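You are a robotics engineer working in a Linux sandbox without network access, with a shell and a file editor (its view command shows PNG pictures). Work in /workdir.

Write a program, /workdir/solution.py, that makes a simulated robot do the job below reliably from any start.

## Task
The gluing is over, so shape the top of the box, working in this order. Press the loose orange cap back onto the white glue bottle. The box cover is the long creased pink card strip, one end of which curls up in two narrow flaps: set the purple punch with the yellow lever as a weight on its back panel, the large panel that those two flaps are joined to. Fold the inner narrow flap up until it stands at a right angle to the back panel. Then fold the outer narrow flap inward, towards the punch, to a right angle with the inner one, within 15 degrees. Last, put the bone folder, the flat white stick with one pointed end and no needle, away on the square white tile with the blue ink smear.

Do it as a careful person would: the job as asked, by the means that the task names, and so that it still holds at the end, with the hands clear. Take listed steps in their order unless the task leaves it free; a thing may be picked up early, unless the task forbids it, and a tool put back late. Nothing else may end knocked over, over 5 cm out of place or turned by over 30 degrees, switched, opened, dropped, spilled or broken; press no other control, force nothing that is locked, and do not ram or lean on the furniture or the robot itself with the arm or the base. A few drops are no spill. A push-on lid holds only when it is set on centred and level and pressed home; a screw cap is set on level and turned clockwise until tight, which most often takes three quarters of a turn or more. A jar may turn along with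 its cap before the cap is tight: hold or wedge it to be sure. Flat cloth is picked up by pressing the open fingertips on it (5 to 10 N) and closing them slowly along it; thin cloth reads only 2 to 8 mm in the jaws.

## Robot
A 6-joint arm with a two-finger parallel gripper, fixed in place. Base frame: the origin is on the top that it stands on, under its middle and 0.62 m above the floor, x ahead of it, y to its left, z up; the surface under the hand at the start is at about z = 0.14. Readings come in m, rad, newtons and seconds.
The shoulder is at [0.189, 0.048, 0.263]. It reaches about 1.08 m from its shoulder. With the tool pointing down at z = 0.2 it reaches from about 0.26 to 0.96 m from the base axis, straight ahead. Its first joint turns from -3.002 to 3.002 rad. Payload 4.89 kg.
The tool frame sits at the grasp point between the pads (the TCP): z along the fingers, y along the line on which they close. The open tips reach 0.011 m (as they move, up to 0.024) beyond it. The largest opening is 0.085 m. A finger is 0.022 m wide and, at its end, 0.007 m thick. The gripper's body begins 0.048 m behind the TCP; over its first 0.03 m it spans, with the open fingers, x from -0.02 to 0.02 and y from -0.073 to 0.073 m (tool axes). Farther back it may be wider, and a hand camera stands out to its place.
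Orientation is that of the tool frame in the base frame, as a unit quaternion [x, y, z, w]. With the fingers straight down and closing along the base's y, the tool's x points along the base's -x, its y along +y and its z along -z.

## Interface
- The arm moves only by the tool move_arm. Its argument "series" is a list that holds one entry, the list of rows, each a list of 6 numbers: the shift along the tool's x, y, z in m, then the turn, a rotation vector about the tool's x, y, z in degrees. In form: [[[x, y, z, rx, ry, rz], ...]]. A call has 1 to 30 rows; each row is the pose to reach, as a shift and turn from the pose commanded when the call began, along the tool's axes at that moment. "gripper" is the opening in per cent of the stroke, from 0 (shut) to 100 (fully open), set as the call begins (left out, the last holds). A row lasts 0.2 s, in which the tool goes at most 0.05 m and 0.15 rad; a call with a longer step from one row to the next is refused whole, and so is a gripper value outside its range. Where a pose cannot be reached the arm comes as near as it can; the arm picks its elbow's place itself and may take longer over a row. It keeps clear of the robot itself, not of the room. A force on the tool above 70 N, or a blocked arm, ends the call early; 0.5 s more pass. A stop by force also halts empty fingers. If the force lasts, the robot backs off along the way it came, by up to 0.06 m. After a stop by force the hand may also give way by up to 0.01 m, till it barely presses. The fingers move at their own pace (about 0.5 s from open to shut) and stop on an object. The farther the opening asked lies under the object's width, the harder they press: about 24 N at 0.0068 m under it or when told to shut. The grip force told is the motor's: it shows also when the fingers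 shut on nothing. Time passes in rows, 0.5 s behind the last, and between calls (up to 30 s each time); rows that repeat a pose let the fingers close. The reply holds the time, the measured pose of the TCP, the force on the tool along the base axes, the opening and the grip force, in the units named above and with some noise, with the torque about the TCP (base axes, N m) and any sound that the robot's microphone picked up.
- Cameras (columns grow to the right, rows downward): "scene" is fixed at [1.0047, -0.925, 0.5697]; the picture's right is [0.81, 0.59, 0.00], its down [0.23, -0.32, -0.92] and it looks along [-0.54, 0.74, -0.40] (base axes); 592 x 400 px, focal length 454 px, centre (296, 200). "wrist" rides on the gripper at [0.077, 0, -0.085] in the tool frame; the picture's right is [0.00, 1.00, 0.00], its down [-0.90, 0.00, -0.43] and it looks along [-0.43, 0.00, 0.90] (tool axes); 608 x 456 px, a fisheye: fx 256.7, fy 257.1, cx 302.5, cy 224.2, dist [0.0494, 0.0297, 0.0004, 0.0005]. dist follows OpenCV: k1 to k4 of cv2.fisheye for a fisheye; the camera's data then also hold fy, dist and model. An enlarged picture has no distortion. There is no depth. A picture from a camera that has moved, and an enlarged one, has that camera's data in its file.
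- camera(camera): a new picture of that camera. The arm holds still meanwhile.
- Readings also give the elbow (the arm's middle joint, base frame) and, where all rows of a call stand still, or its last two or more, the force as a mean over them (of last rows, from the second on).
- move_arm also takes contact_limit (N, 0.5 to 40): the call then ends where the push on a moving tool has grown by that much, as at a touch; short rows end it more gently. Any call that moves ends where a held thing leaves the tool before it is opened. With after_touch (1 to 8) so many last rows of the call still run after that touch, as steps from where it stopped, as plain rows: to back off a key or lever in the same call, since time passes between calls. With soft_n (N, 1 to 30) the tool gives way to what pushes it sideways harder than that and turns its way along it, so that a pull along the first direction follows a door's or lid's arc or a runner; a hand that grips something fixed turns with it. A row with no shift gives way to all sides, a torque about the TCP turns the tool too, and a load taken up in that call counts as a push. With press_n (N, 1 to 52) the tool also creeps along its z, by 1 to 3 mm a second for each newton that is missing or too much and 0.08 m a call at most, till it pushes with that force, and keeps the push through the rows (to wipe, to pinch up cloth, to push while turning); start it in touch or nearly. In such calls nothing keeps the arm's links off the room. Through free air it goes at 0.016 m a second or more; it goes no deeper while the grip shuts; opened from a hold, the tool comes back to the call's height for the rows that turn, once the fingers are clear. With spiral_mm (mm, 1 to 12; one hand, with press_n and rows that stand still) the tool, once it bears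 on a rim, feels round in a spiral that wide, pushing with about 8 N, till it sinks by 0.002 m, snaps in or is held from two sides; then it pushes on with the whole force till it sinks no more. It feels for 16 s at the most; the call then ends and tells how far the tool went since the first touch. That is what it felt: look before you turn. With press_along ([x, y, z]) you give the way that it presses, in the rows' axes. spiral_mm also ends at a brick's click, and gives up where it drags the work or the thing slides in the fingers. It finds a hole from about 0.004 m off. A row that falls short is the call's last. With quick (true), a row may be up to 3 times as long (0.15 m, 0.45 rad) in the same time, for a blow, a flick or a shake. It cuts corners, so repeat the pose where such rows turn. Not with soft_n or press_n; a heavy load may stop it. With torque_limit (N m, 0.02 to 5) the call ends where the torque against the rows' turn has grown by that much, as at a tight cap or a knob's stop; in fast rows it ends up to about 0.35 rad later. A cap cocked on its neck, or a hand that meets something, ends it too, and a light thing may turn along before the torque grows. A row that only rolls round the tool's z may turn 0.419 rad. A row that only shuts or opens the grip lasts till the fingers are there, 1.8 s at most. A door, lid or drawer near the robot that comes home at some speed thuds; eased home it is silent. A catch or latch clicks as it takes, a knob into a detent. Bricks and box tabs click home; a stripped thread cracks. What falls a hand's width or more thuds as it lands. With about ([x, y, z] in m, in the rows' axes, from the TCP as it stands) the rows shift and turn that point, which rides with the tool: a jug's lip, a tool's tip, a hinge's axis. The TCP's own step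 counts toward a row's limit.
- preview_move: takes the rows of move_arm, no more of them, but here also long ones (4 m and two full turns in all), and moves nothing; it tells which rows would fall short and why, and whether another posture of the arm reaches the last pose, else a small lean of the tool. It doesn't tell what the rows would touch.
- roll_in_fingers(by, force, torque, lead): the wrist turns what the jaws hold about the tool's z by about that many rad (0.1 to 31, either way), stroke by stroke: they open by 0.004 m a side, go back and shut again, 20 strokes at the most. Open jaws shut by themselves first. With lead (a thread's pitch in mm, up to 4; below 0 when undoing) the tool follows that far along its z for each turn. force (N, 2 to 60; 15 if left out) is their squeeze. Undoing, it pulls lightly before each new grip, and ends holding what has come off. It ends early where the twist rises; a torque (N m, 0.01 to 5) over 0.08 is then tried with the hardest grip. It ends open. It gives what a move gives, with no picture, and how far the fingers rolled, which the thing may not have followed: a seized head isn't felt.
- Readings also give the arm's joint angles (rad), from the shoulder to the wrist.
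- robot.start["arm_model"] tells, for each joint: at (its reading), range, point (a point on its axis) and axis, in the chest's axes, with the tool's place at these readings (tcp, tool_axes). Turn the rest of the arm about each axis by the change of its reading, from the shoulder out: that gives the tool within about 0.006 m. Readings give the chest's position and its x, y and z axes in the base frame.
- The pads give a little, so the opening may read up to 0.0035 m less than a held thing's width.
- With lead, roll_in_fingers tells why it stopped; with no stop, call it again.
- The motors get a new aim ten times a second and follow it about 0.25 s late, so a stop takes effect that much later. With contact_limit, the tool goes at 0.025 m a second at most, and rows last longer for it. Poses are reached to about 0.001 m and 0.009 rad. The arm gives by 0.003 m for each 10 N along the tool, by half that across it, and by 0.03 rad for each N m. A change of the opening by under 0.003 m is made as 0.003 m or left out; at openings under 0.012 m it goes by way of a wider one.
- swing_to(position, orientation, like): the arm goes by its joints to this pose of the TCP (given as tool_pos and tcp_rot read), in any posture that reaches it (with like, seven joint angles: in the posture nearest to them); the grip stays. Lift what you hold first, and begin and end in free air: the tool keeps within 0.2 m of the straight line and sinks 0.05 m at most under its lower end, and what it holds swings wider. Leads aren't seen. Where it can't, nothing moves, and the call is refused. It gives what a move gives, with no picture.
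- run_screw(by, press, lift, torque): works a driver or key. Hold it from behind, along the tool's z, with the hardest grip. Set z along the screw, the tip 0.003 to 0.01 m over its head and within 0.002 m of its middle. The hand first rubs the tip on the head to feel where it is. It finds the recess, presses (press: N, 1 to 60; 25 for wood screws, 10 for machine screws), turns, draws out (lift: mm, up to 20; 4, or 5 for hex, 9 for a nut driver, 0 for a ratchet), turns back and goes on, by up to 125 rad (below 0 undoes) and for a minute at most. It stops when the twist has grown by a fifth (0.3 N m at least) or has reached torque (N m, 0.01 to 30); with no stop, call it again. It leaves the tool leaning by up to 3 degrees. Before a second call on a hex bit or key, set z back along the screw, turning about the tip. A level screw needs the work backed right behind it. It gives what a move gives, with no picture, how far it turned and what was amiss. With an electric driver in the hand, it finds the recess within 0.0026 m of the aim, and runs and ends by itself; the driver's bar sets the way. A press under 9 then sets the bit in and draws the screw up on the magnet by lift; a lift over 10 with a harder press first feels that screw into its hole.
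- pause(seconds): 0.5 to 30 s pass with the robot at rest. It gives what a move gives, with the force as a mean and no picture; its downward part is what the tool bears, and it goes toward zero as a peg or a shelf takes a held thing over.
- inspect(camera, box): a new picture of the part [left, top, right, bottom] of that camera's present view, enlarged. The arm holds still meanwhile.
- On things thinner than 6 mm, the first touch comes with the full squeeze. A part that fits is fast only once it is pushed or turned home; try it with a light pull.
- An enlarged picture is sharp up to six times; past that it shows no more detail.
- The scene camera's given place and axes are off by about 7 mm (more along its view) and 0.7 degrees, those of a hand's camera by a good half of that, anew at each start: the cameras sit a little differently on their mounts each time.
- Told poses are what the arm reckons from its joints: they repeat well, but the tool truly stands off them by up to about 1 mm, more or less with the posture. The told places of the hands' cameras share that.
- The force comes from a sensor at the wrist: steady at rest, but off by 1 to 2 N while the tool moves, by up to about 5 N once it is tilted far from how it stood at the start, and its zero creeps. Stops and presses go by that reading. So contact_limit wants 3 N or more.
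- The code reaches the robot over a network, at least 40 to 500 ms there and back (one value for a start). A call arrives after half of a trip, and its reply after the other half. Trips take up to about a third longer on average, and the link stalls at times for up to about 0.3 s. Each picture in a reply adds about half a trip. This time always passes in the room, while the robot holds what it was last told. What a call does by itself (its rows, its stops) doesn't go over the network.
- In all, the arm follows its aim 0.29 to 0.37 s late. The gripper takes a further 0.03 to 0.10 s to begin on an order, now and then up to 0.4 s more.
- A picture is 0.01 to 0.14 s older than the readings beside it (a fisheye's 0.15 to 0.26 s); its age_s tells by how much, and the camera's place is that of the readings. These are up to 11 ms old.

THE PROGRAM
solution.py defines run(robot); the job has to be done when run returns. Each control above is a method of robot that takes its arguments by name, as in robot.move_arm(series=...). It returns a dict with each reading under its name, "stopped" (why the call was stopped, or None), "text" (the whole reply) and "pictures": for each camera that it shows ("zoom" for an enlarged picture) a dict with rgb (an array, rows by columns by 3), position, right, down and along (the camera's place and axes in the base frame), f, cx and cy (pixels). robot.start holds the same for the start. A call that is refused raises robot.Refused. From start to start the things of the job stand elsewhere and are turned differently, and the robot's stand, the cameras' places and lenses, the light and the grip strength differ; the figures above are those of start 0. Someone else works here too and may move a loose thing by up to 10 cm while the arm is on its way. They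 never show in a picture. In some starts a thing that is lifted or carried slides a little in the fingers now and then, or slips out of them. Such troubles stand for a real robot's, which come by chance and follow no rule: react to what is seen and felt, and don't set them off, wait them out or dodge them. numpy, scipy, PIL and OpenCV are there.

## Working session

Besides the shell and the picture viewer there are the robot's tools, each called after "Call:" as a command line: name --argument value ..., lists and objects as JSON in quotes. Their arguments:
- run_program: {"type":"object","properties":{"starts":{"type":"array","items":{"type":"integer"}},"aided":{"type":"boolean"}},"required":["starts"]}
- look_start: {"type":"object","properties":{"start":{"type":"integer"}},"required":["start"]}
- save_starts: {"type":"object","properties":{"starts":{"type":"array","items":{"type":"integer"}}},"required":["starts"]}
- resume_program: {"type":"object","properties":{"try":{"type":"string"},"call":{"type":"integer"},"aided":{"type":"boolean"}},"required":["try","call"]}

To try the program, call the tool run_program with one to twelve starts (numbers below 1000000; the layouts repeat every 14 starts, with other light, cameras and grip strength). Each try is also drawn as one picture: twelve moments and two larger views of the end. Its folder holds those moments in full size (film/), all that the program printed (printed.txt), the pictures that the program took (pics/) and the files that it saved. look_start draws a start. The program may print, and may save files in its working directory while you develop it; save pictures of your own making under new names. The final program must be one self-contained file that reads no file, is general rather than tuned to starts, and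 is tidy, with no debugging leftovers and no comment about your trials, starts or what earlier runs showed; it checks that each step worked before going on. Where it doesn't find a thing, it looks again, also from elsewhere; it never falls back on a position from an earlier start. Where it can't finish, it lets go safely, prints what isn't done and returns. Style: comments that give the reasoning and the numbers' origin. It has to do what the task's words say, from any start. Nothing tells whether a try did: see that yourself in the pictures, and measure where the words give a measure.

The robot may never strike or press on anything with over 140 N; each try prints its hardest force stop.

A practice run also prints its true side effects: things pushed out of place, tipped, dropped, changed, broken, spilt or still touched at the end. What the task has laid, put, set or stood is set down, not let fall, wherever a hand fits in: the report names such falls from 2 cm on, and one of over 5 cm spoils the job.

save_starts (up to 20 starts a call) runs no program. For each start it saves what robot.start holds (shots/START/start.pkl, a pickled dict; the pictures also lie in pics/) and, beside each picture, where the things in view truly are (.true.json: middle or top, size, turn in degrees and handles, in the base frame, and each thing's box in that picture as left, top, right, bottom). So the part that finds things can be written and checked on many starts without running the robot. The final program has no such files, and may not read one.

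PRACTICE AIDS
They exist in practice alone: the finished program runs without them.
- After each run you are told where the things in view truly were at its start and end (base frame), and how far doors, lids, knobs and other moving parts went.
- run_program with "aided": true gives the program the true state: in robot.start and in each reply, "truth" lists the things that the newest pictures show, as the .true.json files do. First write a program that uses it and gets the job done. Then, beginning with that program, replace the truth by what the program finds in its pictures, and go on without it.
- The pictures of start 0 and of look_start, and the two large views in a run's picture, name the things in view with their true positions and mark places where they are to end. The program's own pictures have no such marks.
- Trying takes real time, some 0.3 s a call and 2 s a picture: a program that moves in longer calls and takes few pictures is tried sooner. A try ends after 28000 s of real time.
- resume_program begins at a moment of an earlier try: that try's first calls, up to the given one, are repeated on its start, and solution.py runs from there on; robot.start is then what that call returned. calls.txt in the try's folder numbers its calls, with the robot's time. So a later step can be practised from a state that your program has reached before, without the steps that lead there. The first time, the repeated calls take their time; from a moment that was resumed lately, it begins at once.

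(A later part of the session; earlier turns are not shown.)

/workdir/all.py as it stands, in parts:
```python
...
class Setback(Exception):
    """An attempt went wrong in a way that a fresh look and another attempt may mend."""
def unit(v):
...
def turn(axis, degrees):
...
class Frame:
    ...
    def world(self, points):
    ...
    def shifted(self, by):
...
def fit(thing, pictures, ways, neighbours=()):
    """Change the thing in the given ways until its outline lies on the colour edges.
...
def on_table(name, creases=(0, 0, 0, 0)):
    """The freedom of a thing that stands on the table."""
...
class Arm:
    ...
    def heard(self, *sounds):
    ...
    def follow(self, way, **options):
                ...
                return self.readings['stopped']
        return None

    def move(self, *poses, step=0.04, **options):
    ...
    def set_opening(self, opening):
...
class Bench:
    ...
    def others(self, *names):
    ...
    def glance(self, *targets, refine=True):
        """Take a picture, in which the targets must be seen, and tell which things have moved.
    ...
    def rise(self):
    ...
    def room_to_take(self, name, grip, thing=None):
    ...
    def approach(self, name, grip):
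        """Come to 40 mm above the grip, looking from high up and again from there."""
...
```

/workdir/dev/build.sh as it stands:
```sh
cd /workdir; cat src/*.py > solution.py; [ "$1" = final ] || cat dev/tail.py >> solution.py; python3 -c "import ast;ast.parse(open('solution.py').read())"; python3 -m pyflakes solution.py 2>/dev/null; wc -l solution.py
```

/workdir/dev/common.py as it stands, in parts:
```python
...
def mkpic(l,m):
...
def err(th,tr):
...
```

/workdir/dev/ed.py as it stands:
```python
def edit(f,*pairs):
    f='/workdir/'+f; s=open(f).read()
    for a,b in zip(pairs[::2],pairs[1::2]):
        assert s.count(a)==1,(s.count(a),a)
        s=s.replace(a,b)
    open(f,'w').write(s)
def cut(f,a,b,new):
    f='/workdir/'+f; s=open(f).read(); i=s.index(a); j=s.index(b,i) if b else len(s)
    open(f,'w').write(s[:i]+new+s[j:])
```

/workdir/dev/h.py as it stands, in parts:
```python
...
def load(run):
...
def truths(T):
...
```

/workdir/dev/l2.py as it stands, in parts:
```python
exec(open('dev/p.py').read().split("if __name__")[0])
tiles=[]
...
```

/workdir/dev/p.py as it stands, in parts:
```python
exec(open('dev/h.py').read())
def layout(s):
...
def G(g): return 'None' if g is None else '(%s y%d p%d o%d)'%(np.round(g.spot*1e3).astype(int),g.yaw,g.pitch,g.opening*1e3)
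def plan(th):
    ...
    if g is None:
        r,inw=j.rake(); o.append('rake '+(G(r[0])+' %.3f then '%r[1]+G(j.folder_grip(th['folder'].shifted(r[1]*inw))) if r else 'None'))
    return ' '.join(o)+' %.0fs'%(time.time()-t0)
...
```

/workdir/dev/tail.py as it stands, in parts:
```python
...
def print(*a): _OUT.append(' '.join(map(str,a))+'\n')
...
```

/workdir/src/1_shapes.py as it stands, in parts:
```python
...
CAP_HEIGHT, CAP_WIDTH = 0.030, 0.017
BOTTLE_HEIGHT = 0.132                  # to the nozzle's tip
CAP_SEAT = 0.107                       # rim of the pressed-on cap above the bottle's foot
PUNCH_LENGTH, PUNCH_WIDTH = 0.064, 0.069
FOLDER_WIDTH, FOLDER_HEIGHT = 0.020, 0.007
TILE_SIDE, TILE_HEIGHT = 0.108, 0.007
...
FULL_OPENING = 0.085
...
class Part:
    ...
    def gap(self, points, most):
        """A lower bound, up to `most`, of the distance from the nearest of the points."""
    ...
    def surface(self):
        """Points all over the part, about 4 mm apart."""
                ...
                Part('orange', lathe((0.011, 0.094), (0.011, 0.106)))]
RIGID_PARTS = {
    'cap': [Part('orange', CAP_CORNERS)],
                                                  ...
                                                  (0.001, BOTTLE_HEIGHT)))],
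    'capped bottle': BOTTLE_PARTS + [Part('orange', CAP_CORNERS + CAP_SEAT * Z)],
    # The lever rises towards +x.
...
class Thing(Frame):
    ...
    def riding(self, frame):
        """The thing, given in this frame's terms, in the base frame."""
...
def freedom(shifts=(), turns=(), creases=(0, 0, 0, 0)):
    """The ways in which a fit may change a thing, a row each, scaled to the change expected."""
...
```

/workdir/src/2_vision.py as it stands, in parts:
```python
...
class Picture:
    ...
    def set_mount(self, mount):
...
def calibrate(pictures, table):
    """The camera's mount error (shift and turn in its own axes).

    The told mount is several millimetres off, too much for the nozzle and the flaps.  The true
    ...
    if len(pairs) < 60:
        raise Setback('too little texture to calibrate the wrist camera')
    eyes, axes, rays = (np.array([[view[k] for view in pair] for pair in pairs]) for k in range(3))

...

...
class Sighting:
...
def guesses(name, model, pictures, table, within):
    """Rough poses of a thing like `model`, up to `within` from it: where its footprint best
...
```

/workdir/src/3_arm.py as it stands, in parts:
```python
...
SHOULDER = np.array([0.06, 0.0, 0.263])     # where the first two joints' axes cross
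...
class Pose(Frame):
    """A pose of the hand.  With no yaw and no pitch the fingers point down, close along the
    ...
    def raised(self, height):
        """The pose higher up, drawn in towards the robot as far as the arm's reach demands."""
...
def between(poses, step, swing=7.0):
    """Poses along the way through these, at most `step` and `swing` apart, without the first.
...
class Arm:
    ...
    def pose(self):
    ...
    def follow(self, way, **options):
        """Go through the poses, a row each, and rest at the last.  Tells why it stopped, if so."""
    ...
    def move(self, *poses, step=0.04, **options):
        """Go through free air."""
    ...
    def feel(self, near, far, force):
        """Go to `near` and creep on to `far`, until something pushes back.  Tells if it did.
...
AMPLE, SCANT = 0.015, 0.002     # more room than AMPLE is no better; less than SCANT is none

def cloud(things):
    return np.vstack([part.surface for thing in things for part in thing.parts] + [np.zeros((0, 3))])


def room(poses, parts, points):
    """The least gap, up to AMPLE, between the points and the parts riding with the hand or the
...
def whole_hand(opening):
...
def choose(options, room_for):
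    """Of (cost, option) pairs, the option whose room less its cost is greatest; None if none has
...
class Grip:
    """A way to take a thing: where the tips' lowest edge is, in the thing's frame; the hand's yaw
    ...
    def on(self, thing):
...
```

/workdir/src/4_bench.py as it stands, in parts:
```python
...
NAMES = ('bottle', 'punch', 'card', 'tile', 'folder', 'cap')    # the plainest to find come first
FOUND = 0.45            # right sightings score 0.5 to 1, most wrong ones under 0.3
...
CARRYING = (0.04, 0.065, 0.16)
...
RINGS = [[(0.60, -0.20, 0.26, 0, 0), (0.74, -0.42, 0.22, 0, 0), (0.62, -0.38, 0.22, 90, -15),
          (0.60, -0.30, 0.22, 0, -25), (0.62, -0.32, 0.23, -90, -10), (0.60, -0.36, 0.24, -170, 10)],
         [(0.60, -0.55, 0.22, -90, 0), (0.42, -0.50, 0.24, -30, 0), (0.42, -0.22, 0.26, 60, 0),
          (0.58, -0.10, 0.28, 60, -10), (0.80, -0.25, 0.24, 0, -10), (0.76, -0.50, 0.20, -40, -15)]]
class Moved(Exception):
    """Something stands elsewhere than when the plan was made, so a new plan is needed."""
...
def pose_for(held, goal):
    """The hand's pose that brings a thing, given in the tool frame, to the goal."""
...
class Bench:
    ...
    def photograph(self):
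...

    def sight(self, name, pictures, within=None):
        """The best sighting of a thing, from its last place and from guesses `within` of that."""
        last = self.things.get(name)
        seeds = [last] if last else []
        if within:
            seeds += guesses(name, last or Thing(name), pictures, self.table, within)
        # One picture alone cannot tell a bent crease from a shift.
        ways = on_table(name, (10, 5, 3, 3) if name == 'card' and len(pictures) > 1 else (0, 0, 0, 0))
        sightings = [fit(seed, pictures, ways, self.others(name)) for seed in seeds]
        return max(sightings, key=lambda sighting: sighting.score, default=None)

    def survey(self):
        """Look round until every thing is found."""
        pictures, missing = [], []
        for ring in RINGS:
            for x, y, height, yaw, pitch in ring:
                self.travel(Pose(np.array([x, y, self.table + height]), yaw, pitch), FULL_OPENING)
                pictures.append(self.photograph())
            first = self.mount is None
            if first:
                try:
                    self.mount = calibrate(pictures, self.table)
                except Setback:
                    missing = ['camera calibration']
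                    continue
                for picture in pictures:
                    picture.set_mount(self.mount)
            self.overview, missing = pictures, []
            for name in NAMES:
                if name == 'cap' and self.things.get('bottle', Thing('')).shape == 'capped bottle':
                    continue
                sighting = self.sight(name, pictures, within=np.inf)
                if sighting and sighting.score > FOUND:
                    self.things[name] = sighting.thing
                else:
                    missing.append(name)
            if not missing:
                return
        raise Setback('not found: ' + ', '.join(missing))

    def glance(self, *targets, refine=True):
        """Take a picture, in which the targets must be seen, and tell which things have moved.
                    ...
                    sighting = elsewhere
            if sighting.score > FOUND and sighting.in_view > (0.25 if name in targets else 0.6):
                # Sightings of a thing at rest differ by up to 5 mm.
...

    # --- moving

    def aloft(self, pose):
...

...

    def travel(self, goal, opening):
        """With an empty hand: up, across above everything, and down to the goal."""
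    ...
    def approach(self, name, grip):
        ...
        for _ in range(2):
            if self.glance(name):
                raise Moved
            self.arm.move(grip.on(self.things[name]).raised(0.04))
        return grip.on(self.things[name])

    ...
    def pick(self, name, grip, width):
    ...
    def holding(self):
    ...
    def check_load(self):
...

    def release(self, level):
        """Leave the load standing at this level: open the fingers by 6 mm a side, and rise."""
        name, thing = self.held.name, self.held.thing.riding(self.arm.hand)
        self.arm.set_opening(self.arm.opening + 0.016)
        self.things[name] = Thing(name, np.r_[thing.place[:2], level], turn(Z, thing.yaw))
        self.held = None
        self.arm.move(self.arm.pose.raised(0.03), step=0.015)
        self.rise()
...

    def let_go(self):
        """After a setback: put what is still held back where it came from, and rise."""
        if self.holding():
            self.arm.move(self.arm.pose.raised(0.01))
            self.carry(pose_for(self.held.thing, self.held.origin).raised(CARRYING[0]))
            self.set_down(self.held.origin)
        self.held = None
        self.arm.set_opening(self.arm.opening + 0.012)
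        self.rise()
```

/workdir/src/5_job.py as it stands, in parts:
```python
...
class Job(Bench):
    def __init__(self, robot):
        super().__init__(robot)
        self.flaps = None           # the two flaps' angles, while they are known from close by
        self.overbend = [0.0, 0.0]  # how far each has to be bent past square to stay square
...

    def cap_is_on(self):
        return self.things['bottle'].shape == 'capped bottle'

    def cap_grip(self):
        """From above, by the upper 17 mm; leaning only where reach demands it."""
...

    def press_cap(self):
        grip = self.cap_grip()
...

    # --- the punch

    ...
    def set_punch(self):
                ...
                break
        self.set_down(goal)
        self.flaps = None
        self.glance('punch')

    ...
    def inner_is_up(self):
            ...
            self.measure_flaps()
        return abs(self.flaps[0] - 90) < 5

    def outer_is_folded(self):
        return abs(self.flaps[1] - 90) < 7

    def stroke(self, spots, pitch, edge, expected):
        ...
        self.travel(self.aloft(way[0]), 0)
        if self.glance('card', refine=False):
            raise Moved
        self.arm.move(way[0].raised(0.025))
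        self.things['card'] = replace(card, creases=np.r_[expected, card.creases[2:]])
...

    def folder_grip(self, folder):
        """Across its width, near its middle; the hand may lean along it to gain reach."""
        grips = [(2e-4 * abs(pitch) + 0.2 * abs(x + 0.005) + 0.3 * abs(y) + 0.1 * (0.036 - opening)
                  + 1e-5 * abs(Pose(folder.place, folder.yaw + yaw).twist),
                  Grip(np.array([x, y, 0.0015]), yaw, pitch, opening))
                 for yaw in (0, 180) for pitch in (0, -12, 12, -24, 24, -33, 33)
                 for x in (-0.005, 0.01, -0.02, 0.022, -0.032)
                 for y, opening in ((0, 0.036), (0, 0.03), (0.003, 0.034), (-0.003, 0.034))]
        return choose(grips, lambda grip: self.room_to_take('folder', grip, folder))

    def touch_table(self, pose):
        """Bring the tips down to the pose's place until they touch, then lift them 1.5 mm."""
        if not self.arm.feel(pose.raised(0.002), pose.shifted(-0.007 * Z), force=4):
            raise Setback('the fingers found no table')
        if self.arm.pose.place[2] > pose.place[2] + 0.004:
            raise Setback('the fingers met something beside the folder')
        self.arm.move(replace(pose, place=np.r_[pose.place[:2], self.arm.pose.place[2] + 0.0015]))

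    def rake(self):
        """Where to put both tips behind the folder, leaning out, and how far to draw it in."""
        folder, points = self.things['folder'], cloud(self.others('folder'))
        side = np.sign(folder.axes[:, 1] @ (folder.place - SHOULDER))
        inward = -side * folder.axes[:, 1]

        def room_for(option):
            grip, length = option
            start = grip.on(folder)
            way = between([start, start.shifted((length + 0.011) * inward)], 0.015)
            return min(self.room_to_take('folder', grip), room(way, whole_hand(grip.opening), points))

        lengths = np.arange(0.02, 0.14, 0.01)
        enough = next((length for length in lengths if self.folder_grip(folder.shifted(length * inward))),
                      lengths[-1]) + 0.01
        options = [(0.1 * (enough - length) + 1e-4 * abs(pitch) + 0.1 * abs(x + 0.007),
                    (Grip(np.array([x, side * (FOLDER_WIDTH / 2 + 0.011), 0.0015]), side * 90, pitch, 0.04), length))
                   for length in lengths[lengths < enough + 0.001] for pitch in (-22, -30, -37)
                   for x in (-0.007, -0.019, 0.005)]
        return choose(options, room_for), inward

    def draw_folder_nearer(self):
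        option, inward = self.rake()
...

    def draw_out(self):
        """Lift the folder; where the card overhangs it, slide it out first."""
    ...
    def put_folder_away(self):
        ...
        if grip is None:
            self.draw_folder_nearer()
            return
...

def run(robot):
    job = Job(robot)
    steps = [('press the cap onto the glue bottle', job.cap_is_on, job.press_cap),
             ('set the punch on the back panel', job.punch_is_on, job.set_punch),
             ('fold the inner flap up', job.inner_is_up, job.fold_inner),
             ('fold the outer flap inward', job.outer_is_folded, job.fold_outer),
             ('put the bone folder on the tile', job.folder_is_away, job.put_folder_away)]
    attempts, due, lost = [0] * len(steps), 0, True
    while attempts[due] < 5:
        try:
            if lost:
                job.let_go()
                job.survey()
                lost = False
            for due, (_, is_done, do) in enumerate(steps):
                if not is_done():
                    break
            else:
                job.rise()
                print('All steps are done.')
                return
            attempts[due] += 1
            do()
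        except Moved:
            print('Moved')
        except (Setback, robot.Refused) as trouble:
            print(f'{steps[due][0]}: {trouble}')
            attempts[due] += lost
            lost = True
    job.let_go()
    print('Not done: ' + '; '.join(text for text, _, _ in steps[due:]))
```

View /workdir/dev/a.png

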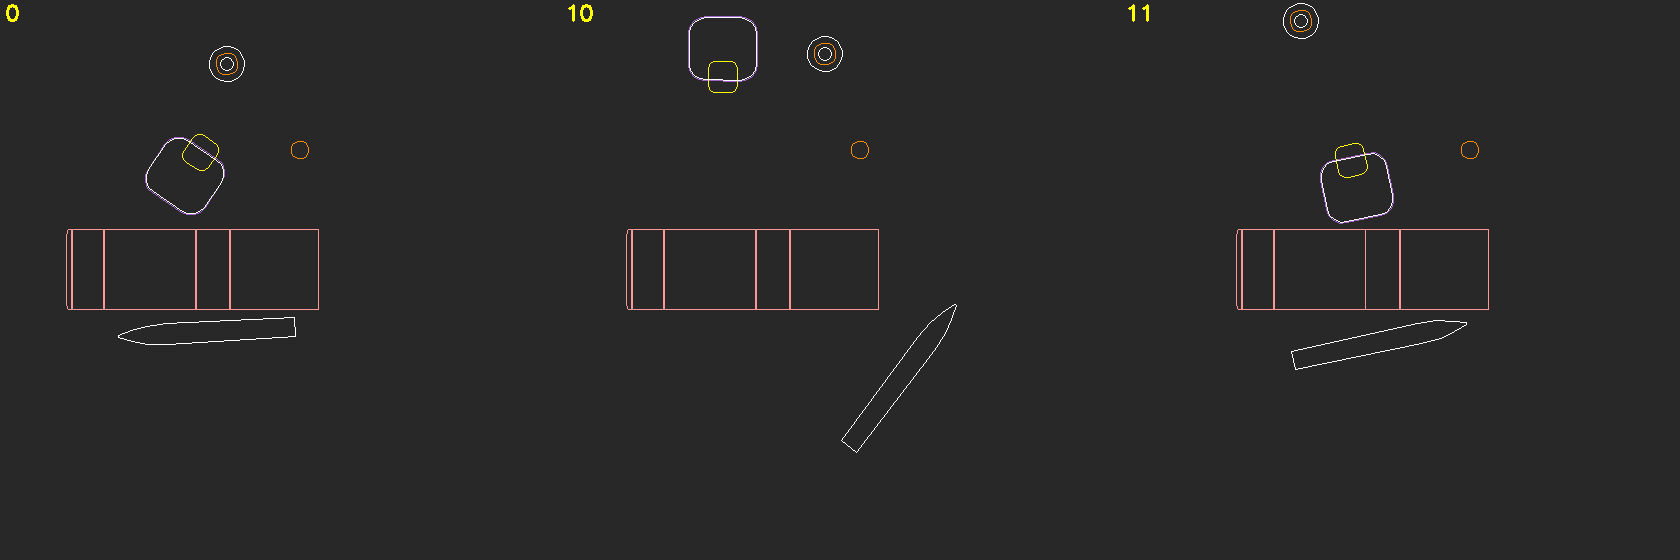

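```bash
cd /workdir && cat > dev/e1.py <<'E'
exec(open('dev/ed.py').read())
edit('src/3_arm.py','''def cloud(things):
    return np.vstack([part.surface for thing in things for part in thing.parts] + [np.zeros((0, 3))])
''','''def cloud(things):
    """Points all over the things.  What lies as flat as the card's back panel is no obstacle."""
    return np.vstack([part.surface[part.surface[:, 2] > thing.place[2] + 0.003]
                      for thing in things for part in thing.parts] + [np.zeros((0, 3))])
''')
edit('src/1_shapes.py','FOLDER_WIDTH, FOLDER_HEIGHT = 0.020, 0.007','FOLDER_LENGTH, FOLDER_WIDTH, FOLDER_HEIGHT = 0.177, 0.020, 0.007')
cut('src/5_job.py','    def folder_grip(self, folder):','    def draw_out(self):','''    def folder_grip(self, folder):
        """Across its width, near its middle; the hand may lean along it to gain reach."""
        grips = [(4e-4 * abs(pitch) + 0.2 * abs(x + 0.005) + 0.3 * abs(y) + 0.1 * (0.036 - opening)
                  + 1e-5 * abs(Pose(folder.place, folder.yaw + yaw).twist),
                  Grip(np.array([x, y, 0.0015]), yaw, pitch, opening))
                 for yaw in (0, 180) for pitch in (0, -12, 12, -24, 24, -33, 33)
                 for x in (-0.005, 0.01, -0.02, 0.022, -0.032)
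                 for y, opening in ((0, 0.036), (0, 0.03), (0.003, 0.034), (-0.003, 0.034))]
        return choose(grips, lambda grip: self.room_to_take('folder', grip, folder))

    def touch_table(self, pose):
        """Bring the tips down to the pose's place until they touch, then lift them 1.5 mm.  They
        may land a little higher, on card or on a mat."""
        if not self.arm.feel(pose.raised(0.002), pose.shifted(-0.007 * Z), force=4):
            raise Setback('the fingers found no table')
        if self.arm.pose.place[2] > pose.place[2] + 0.01:
            raise Setback('the fingers met something beside the folder')
        self.arm.move(replace(pose, place=np.r_[pose.place[:2], self.arm.pose.place[2] + 0.0015]))

    def nudge(self):
        """Where to set the shut tips behind one end of the folder, and how far to draw it in.
        That brings it nearer and turns it along the arm, so that a leaning hand can take it."""
        folder, points = self.things['folder'], cloud(self.others('folder'))
        side = np.sign(folder.axes[:, 1] @ (folder.place - SHOULDER))
        inward, options = -side * folder.axes[:, 1], []
        for x, length, pitch in itertools.product((-0.055, 0.055), (0.03, 0.05, 0.07, 0.09),
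                                                  (-10, -22, -30, -37)):
            # A stick pushed at x swings about the point at which its friction balances.
            arm = np.sign(x) * np.hypot(x, FOLDER_LENGTH / 2)
            pivot = folder.world((x - arm) * X)
            swings = [turn(Z, -side * np.degrees(np.arctan(gone / arm)))
                      for gone in np.linspace(0, length, 6)]
            stages = [replace(folder, place=pivot + swing @ (folder.place - pivot),
                              axes=swing @ folder.axes) for swing in swings]
            slack = max(Grip(np.zeros(3), yaw, -24, 0.036).on(stages[-1]).slack for yaw in (0, 180))
            grip = Grip(np.array([x, side * (FOLDER_WIDTH / 2 + 0.012), 0.0015]), side * 90, pitch, 0)
            options.append((0.02 * length + 1e-4 * abs(pitch) + max(0, 0.015 - slack),
                            (grip, (length + 0.008) * inward, stages)))

        def room_for(option):
            grip, draw, stages = option
            way = between([grip.on(folder), grip.on(folder).shifted(draw)], 0.015)
            swept = min(part.gap(points, AMPLE) for part in stages[-1].parts + stages[3].parts)
            return min(self.room_to_take('folder', grip), room(way, whole_hand(0), points), swept)

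        return choose(options, room_for)

    def nudge_folder(self):
        option = self.nudge()
        if option is None:
            raise Setback('the fingers cannot get at the folder')
        grip, draw, stages = option
        self.touch_table(self.approach('folder', grip))
        self.arm.follow(between([self.arm.pose, self.arm.pose.shifted(draw)], 0.005), contact_limit=10)
        self.arm.move(self.arm.pose.shifted(-0.012 * unit(draw)), step=0.005)
        self.things['folder'] = stages[-1]
        self.rise()
        self.glance('folder')

''')
edit('src/5_job.py','self.draw_folder_nearer()','self.nudge_folder()')
edit('dev/p.py',"r,inw=j.rake(); o.append('rake '+(G(r[0])+' %.3f then '%r[1]+G(j.folder_grip(th['folder'].shifted(r[1]*inw))) if r else 'None'))",
"r=j.nudge(); o.append('nudge '+(G(r[0])+' %s yaw %.0f then '%(np.round(r[1],3),r[2][-1].yaw)+G(j.folder_grip(r[2][-1])) if r else 'None'))")
E
python3 dev/e1.py; python3 dev/p.py | cut -c1-20,95-
cat > dev/t7.py <<'E'
exec(open('dev/h.py').read())
for run in ['008_start0','009_start1','009_start3','009_start4','009_start2','009_start10']:
    log,m=load(run); o=[]
    for l in log:
        th=truths(l['truth']); 
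        if 'bottle' not in th: continue
        p=mkpic(l,m); b=th['bottle']
        s=fit(Thing('cap',b.place+CAP_SEAT*Z),[p],freedom([0.002*X,0.002*Y]),[replace(b,shape='bottle',place=b.place)][:0]+[Thing('foot',b.place)][:0])
        s1=fit(replace(b,shape='bottle'),[p],on_table('bottle')); s2=fit(replace(b,shape='capped bottle'),[p],on_table('bottle'))
        if s1.in_view>0.4: o.append('%d%s %.2f|%.2f/%.2f'%(l['n'],'C' if b.shape!='bottle' else '-',s.score,s1.score,s2.score))
    print(run,'  '.join(o))
    l=log[-1]; th=truths(l['truth'])
    if 'folder' in th and th['folder'].place[2]>0.144:
        s=fit(th['folder'],[mkpic(l,m)],on_table('folder'),[th['tile']]); print('   folder on tile',s.score,s.in_view,err(s.thing,th['folder']))
E
python3 dev/t7.py
```

```text
0 cap ([ 0  0 12] y0 -30), (-60, -30)] folder ([-5  0  2] y180 p12 o30) 8 2s
1 cap ([ 0  0 12] y030), (-60, -30)] folder ([-5  0  2] y180 p-33 o36) 15 1s
2 cap ([ 0  0 12] y030), (-60, -30)] folder ([-20   0   2] y180 p0 o36) 15 1s
3 cap ([ 0  0 12] y3, -30), (-60, -30)] folder ([-5  0  2] y0 p-12 o36) 15 1s
4 cap ([ 0  0 12] y030), (-60, -30)] folder ([22  0  2] y0 p0 o30) 15 1s
5 cap ([ 0  0 12] y030), (-60, -30)] folder ([-5  0  2] y0 p0 o36) 15 1s
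6 cap ([ 0  0 12] y0[(60, -30), (-60, -30)] folder ([-20   0   2] y0 p0 o36) 15 1s
7 cap ([ 0  0 12] y030), (-60, -30)] folder ([-5  0  2] y180 p0 o36) 12 1s
8 cap ([ 0  0 12] y0-30), (-60, -30)] folder ([-20   3   2] y0 p-12 o34) 15 1s
9 cap ([ 0  0 12] y0, -30), (-60, -30)] folder ([-5  0  2] y0 p0 o36) 15 2s
10 cap ([ 0  0 12] y-30), (-60, -30)] folder None nudge ([-55 -22   2] y-90 p-30 o0) [-0.078  0.059  0.   ] yaw 12 then ([-20  -3   2] y0 p-12 o34) 1s
11 cap ([ 0  0 12] y-30), (-60, -30)] folder ([-5  0  2] y0 p0 o36) 10 1s
12 cap ([ 0  0 12] y-30), (-60, -30)] folder ([-5 -3  2] y0 p0 o34) 15 1s
13 cap ([ 0  0 12] y, -30), (-60, -30)] folder ([-5  0  2] y0 p0 o36) 15 1s
008_start0 4- 0.02|0.77/0.47  6- 0.03|0.92/0.59  8- 0.00|0.98/0.96  10- 0.00|0.58/0.40  12- 0.07|0.88/0.58  14- 0.08|0.89/0.61  16- 0.06|0.94/0.62  18- 0.00|0.84/0.84  24- 0.00|0.99/0.99  26- 0.27|0.89/0.80  27- 0.26|0.92/0.80  34C 0.43|0.48/0.85  37C 0.76|0.51/0.99  60C 0.76|0.43/0.92  62C 0.73|0.45/0.99  64C 0.00|0.99/0.99  66C 0.36|0.45/0.64  68C 0.65|0.41/0.95  70C 0.70|0.41/0.99  79C 0.46|0.58/0.86  92C 0.77|0.49/0.93  104C 0.75|0.47/0.91  121C 0.76|0.43/0.88
   folder on tile 0.975609756097561 0.37037037037037035  -0.7   0.3   0.0 y  0.2
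009_start1 4- 0.00|0.37/0.25  6- 0.00|0.76/0.51  8- 0.00|0.79/0.55  10- 0.00|0.43/0.28  12- 0.00|0.61/0.52  16- 0.05|0.93/0.61  18- 0.00|0.83/0.83  22- 0.00|0.86/0.86  24- 0.00|0.86/0.86  25- 0.00|0.89/0.89  27- 0.19|0.92/0.76  28- 0.20|0.90/0.76  35C 0.41|0.46/0.82  44C 0.32|0.46/0.98  71C 0.40|0.56/0.77  84C 0.56|0.41/0.93  105C 0.39|0.44/0.68  107C 0.71|0.51/0.97  109C 0.76|0.48/0.92  111C 0.35|0.40/0.58  113C 0.41|0.54/0.91  117C 0.73|0.45/0.86  125C 0.79|0.44/0.96  151C 0.61|0.44/0.84
   folder on tile 0.8927231337854546 0.2542372881355932   2.4   2.3   0.0 y  0.8
009_start3 6- 0.05|0.88/0.63  8- 0.04|0.91/0.59  10- 0.00|0.67/0.42  12- 0.05|0.87/0.55  14- 0.26|0.84/0.63  17- 0.20|0.91/0.65  19- 0.01|0.79/0.37  23- 0.00|0.81/0.78  25- 0.02|0.68/0.60  26- 0.02|0.69/0.56  28- 0.23|0.84/0.78  29- 0.23|0.87/0.77  37C 0.68|0.48/0.99  43C 0.00|0.69/0.69  46C 0.76|0.42/0.85  70C 0.00|0.65/0.65  83C 0.00|0.68/0.68  86C 0.51|0.51/0.90  95C 0.00|0.70/0.70
   folder on tile 0.9772727272727273 0.3944954128440367  -0.4  -0.4   0.0 y -0.2
009_start4 4- 0.05|0.71/0.47  6- 0.01|0.89/0.56  8- 0.00|0.66/0.40  10- 0.01|0.69/0.51  12- 0.35|0.90/0.65  14- 0.10|0.86/0.61  16- 0.03|0.94/0.60  27- 0.27|0.88/0.86  28- 0.29|0.87/0.84  36C 0.36|0.48/0.75  45C 0.00|0.97/0.97  73C 0.81|0.45/0.91  86C 0.68|0.48/0.92
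   folder on tile 0.9444444444444444 0.3333333333333333   0.9  -0.5   0.0 y  0.3
009_start2 4- 0.01|0.74/0.41  6- 0.01|0.69/0.47  10- 0.00|0.58/0.44  12- 0.05|0.87/0.60  14- 0.09|0.84/0.58  16- 0.04|0.86/0.60  18- 0.00|0.90/0.90  24- 0.00|0.63/0.63  25- 0.00|0.61/0.61  27- 0.25|0.81/0.80  28- 0.25|0.80/0.77  35C 0.48|0.45/0.82  44C 0.45|0.40/0.82  65C 0.70|0.42/0.82  67C 0.73|0.47/0.94  71C 0.44|0.45/0.71  73C 0.65|0.40/0.94  75C 0.70|0.41/0.97  77C 0.80|0.44/0.83  90C 0.75|0.44/0.82  103C 0.72|0.43/0.82  105C 0.73|0.48/0.94  109C 0.44|0.46/0.74  111C 0.65|0.40/0.95  113C 0.70|0.41/0.97
009_start10 4- 0.00|0.64/0.42  6- 0.03|0.90/0.59  8- 0.00|0.94/0.73  10- 0.00|0.39/0.34  12- 0.01|0.86/0.52  14- 0.05|0.85/0.60  16- 0.05|0.94/0.61  18- 0.01|0.80/0.70  22- 0.00|0.94/0.94  24- 0.00|0.91/0.91  25- 0.00|0.90/0.90  27- 0.26|0.91/0.79  28- 0.22|0.92/0.77  34C 0.64|0.45/0.96  43C 0.68|0.46/0.99  45C 0.02|0.72/0.77  57C 0.43|0.47/0.95  59C 0.65|0.49/0.98  61C 0.37|0.71/0.99  63C 0.33|0.46/0.62  65C 0.54|0.43/0.98  67C 0.70|0.40/0.98  69C 0.48|0.45/0.95  83C 0.39|0.48/0.94  85C 0.57|0.49/0.98  87C 0.32|0.74/0.98  89C 0.33|0.45/0.63  91C 0.51|0.43/0.99  93C 0.70|0.40/0.98  95C 0.00|0.98/0.98  116C 0.38|0.47/0.94  118C 0.60|0.49/0.98  120C 0.35|0.75/0.99  122C 0.35|0.49/0.65  124C 0.51|0.43/0.99  126C 0.70|0.41/0.98  141C 0.21|0.75/0.89  153C 0.42|0.60/0.96  166C 0.38|0.45/0.92  168C 0.65|0.49/0.98  170C 0.36|0.81/0.99  172C 0.36|0.46/0.65  174C 0.49|0.44/0.99  176C 0.68|0.40/0.97  180C 0.39|0.50/0.95  182C 0.68|0.48/0.98  184C 0.34|0.72/0.98  186C 0.39|0.46/0.64  188C 0.51|0.42/0.96  190C 0.70|0.40/0.97  194C 0.42|0.46/0.94  196C 0.65|0.48/0.98  198C 0.36|0.83/0.99  200C 0.34|0.49/0.65  202C 0.49|0.44/0.98  204C 0.57|0.41/0.97
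```

```bash
cd /workdir && cat > dev/e2.py <<'E'
exec(open('dev/ed.py').read())
cut('src/4_bench.py','    def sight(self, name','    def glance(self','''    def sight(self, name, pictures, within=None):
        """The best sighting of a thing, from its last place and from guesses `within` of that."""
        last = self.things.get(name, Thing(name))
        seeds = [last] if name in self.things else []
        if within:
            seeds += guesses(name, last, pictures, self.table, within)
        if name == 'bottle':
            seeds = [replace(seed, shape=shape) for seed in seeds for shape in ('bottle', CAPPED)]
        # One picture alone cannot tell a bent crease from a shift.
        creases = (10, 5, 3, 3) if name == 'card' and len(pictures) > 1 else (0, 0, 0, 0)
        sightings = [fit(seed, pictures, on_table(name, creases), self.others(name)) for seed in seeds]
        # Where the bottle's top is out of view, it is taken to be as it was.
        return max(sightings, key=lambda each: each.score + 0.1 * (each.thing.shape == last.shape),
                   default=Sighting(last, 0, 0))

    def find_all(self, pictures):
        """Search the pictures for every thing, and tell which are missing."""
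        missing = []
        for name in NAMES:
            if name == 'cap' and self.cap_is_set():
                self.things.pop(name, None)
                continue
            sighting = self.sight(name, pictures, within=np.inf)
            if sighting.score > FOUND:
                self.things[name] = sighting.thing
            else:
                missing.append(name)
        return missing

    def cap_is_set(self):
        return any(thing.shape == CAPPED for thing in self.things.values())

    def measure_table(self, pictures):
        """The level at which the things' outlines agree best, seen from all sides."""
        levels = [fit(thing, pictures, np.vstack([on_table(name), freedom([0.01 * Z])]),
                      self.others(name)).thing.place[2] for name, thing in self.things.items()]
        self.table = float(np.median(levels or [self.table]))
        self.things = {name: thing.shifted((self.table - thing.place[2]) * Z)
                       for name, thing in self.things.items()}

    def survey(self):
        """Look round until every thing is found."""
        pictures, missing = [], NAMES
        for ring in RINGS:
            for x, y, height, yaw, pitch in ring:
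                self.travel(Pose(np.array([x, y, self.table + height]), yaw, pitch), FULL_OPENING)
                pictures.append(self.photograph())
            if self.mount is None:
                self.mount = calibrate(pictures, self.table)
                if self.mount is None:
                    continue
                for picture in pictures:
                    picture.set_mount(self.mount)
                self.find_all(pictures)
                self.measure_table(pictures)
            self.overview, missing = pictures, self.find_all(pictures)
            if not missing:
                return
        raise Setback('not found: ' + ', '.join(missing))

''')
edit('src/4_bench.py','(0.25 if name in targets else 0.6)','(0.15 if name in targets else 0.6)')
edit('src/2_vision.py',"""        raise Setback('too little texture to calibrate the wrist camera')
""","""        return None
""",'''"""The camera's mount error (shift and turn in its own axes).
''','''"""The camera's mount error (shift and turn in its own axes); None if too little is seen.
''')
edit('src/1_shapes.py',"'capped bottle': BOTTLE","CAPPED: BOTTLE","RIGID_PARTS = {","CAPPED = 'capped bottle'\nRIGID_PARTS = {")
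cut('src/4_bench.py','    def let_go(self):','','''    def let_go(self):
        """After a setback: put what is still held back where it came from, or else down where it
        is, and rise."""
        if self.holding():
            try:
                self.arm.move(self.arm.pose.raised(0.01))
                self.carry(pose_for(self.held.thing, self.held.origin).raised(CARRYING[0]))
                self.set_down(self.held.origin)
            except Setback:
                if self.holding():
                    floor = pose_for(self.held.thing, self.held.origin).place[2] - 0.01
                    pose = self.arm.pose
                    self.arm.feel(pose, pose.shifted((floor - pose.place[2]) * Z), force=4)
        if self.held:
            # The next search begins where the hand last had it.
            self.note_left(self.table)
        self.arm.set_opening(self.arm.opening + 0.012)
        self.rise()
''')
edit('src/4_bench.py','''    def release(self, level):
        """Leave the load standing at this level: open the fingers by 6 mm a side, and rise."""
        name, thing = self.held.name, self.held.thing.riding(self.arm.hand)
        self.arm.set_opening(self.arm.opening + 0.016)
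        self.things[name] = Thing(name, np.r_[thing.place[:2], level], turn(Z, thing.yaw))
        self.held = None
''','''    def note_left(self, level):
        name, thing = self.held.name, self.held.thing.riding(self.arm.hand)
        self.things[name] = Thing(name, np.r_[thing.place[:2], level], turn(Z, thing.yaw))
        self.held = None

    def release(self, level):
        """Leave the load standing at this level: open the fingers by 6 mm a side, and rise."""
        self.note_left(level)
        self.arm.set_opening(self.arm.opening + 0.016)
''')
cut('src/5_job.py','    def cap_is_on(self):','    def cap_grip','''    def cap_is_home(self):
        return self.cap_home

''')
edit('src/5_job.py',"        self.flaps = None           # the","        self.cap_home = False\n        self.flaps = None           # the")
cut('src/5_job.py','    def press_cap(self):','    # --- the punch','''    def set_cap(self):
        """Put it over the nozzle and push, as hard as the fingers can without sliding down it."""
        self.cap_home = False
        grip = self.cap_grip()
        if grip is None:
            raise Setback('there is no room to take the cap')
        self.pick('cap', grip, CAP_WIDTH)

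        def seated():
            axes = turn(Z, self.held.thing.riding(self.arm.hand).yaw)
            seat = self.things['bottle'].place + CAP_SEAT * Z
            return pose_for(self.held.thing, Thing('cap', seat, axes))

        clear = BOTTLE_HEIGHT - CAP_SEAT + 0.012
        self.fit_held_cap()
        self.carry(seated().raised(clear))
        for _ in range(3):
            moved = self.glance('bottle')
            self.arm.move(seated().raised(clear))
            if 'bottle' not in moved:
                break
        self.fit_held_cap()
        pose = seated()
        touched = self.arm.feel(pose.raised(0.008), pose.shifted(-0.008 * Z), force=4)
        self.check_load()
        if not touched or self.arm.pose.place[2] > pose.place[2] + 0.01:
            raise Setback('the cap did not go over the nozzle')
        for force in (12, 22, 32):
            if self.arm.heard('snap', 'click') or self.arm.pose.place[2] < pose.place[2] - 0.007:
                break
            # The arm gives by 0.3 mm for each newton.
            deeper = self.arm.pose.shifted(-(0.0003 * force + 0.004) * Z)
            self.arm.follow(between([self.arm.pose, deeper], 0.001), contact_limit=force)
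        self.cap_home = self.arm.heard('snap', 'click')
        self.release(self.things['bottle'].place[2] + CAP_SEAT)
        del self.things['cap']
        self.glance('bottle')
        if not self.cap_is_set():
            raise Setback('the cap is not on the bottle')

    def press_cap(self):
        """Where no snap was heard: press on the cap's top with the shut tips."""
        def room_for(grip):
            return self.room_to_take('bottle', grip)

        bottle, top = self.things['bottle'], (CAP_SEAT + CAP_HEIGHT) * Z
        grip = choose([(2e-5 * abs(yaw) + 4e-4 * abs(pitch), Grip(top, yaw - bottle.yaw, pitch, 0))
                       for yaw in range(-180, 180, 30) for pitch in (0, -10)], room_for)
        if grip is None:
            raise Setback('there is no room to press on the cap')
        pose = self.approach('bottle', grip)
        if not self.arm.feel(pose.raised(0.008), pose.shifted(-0.006 * Z), force=4):
            raise Setback('the fingers missed the cap')
        # Push fits take 45 N at the most.
        for force in (25, 38, 50):
            if self.arm.heard('snap', 'click'):
                break
            self.arm.follow([self.arm.pose] * 12, press_n=force)
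        self.cap_home = self.arm.heard('snap', 'click') or self.arm.pose.place[2] < pose.place[2] + 0.002
        self.arm.follow(between([self.arm.pose, self.arm.pose.raised(0.04)], 0.005))
        self.rise()
        self.glance('bottle')

''')
edit('src/5_job.py',"return abs(self.flaps[0] - 90) < 5","return abs(self.flaps[0] - 90) < (8 if self.outer_is_folded() else 5)",
"return abs(self.flaps[1] - 90) < 7","return 83 < self.flaps[1] < 101",
"""        self.set_down(goal)
        self.glance('tile')
""","""        self.set_down(goal)
        self.glance('tile', 'folder')
""")
cut('src/5_job.py','def run(robot):','','''def run(robot):
    job = Job(robot)
    steps = [('set the cap on the glue bottle', job.cap_is_set, job.set_cap),
             ('press the cap home', job.cap_is_home, job.press_cap),
             ('set the punch on the back panel', job.punch_is_on, job.set_punch),
             ('fold the inner flap up', job.inner_is_up, job.fold_inner),
             ('fold the outer flap inward', job.outer_is_folded, job.fold_outer),
             ('put the bone folder on the tile', job.folder_is_away, job.put_folder_away)]
    attempts, due, lost = [0] * len(steps), 0, True
    while attempts[due] < 8:
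        try:
            if lost:
                job.let_go()
                job.survey()
                lost = False
            # Every step is checked anew each time, as a later one may have undone it.
            for due, (_, is_done, do) in enumerate(steps):
                if not is_done():
                    do()
                    break
            else:
                job.rise()
                print('All steps are done.')
                return
        except Moved as change:
            print(f'{steps[due][0]}: planning anew, as {change} moved')
        except (Setback, robot.Refused) as trouble:
            print(f'{steps[due][0]}: {trouble}')
            lost = True
        attempts[due] += 1
    try:
        job.let_go()
    except (Setback, robot.Refused) as trouble:
        print(f'while letting go: {trouble}')
    print('Not done: ' + '; '.join(text for text, _, _ in steps[due:]))
''')
edit('src/4_bench.py',"""            if self.glance(name):
                raise Moved
""","""            self.confirm(name)
""","""    # --- moving
""",'''    def confirm(self, target, refine=True):
        """A last look before acting on a plan."""
        moved = self.glance(target, refine=refine)
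        if moved:
            raise Moved(' and '.join(f'the {name}' for name in moved))

    # --- moving
''')
edit('src/5_job.py',"""        if self.glance('card', refine=False):
            raise Moved
""","""        self.confirm('card', refine=False)
""")
E
python3 dev/e2.py && sh dev/build.sh
```

```text
1519 solution.py
```

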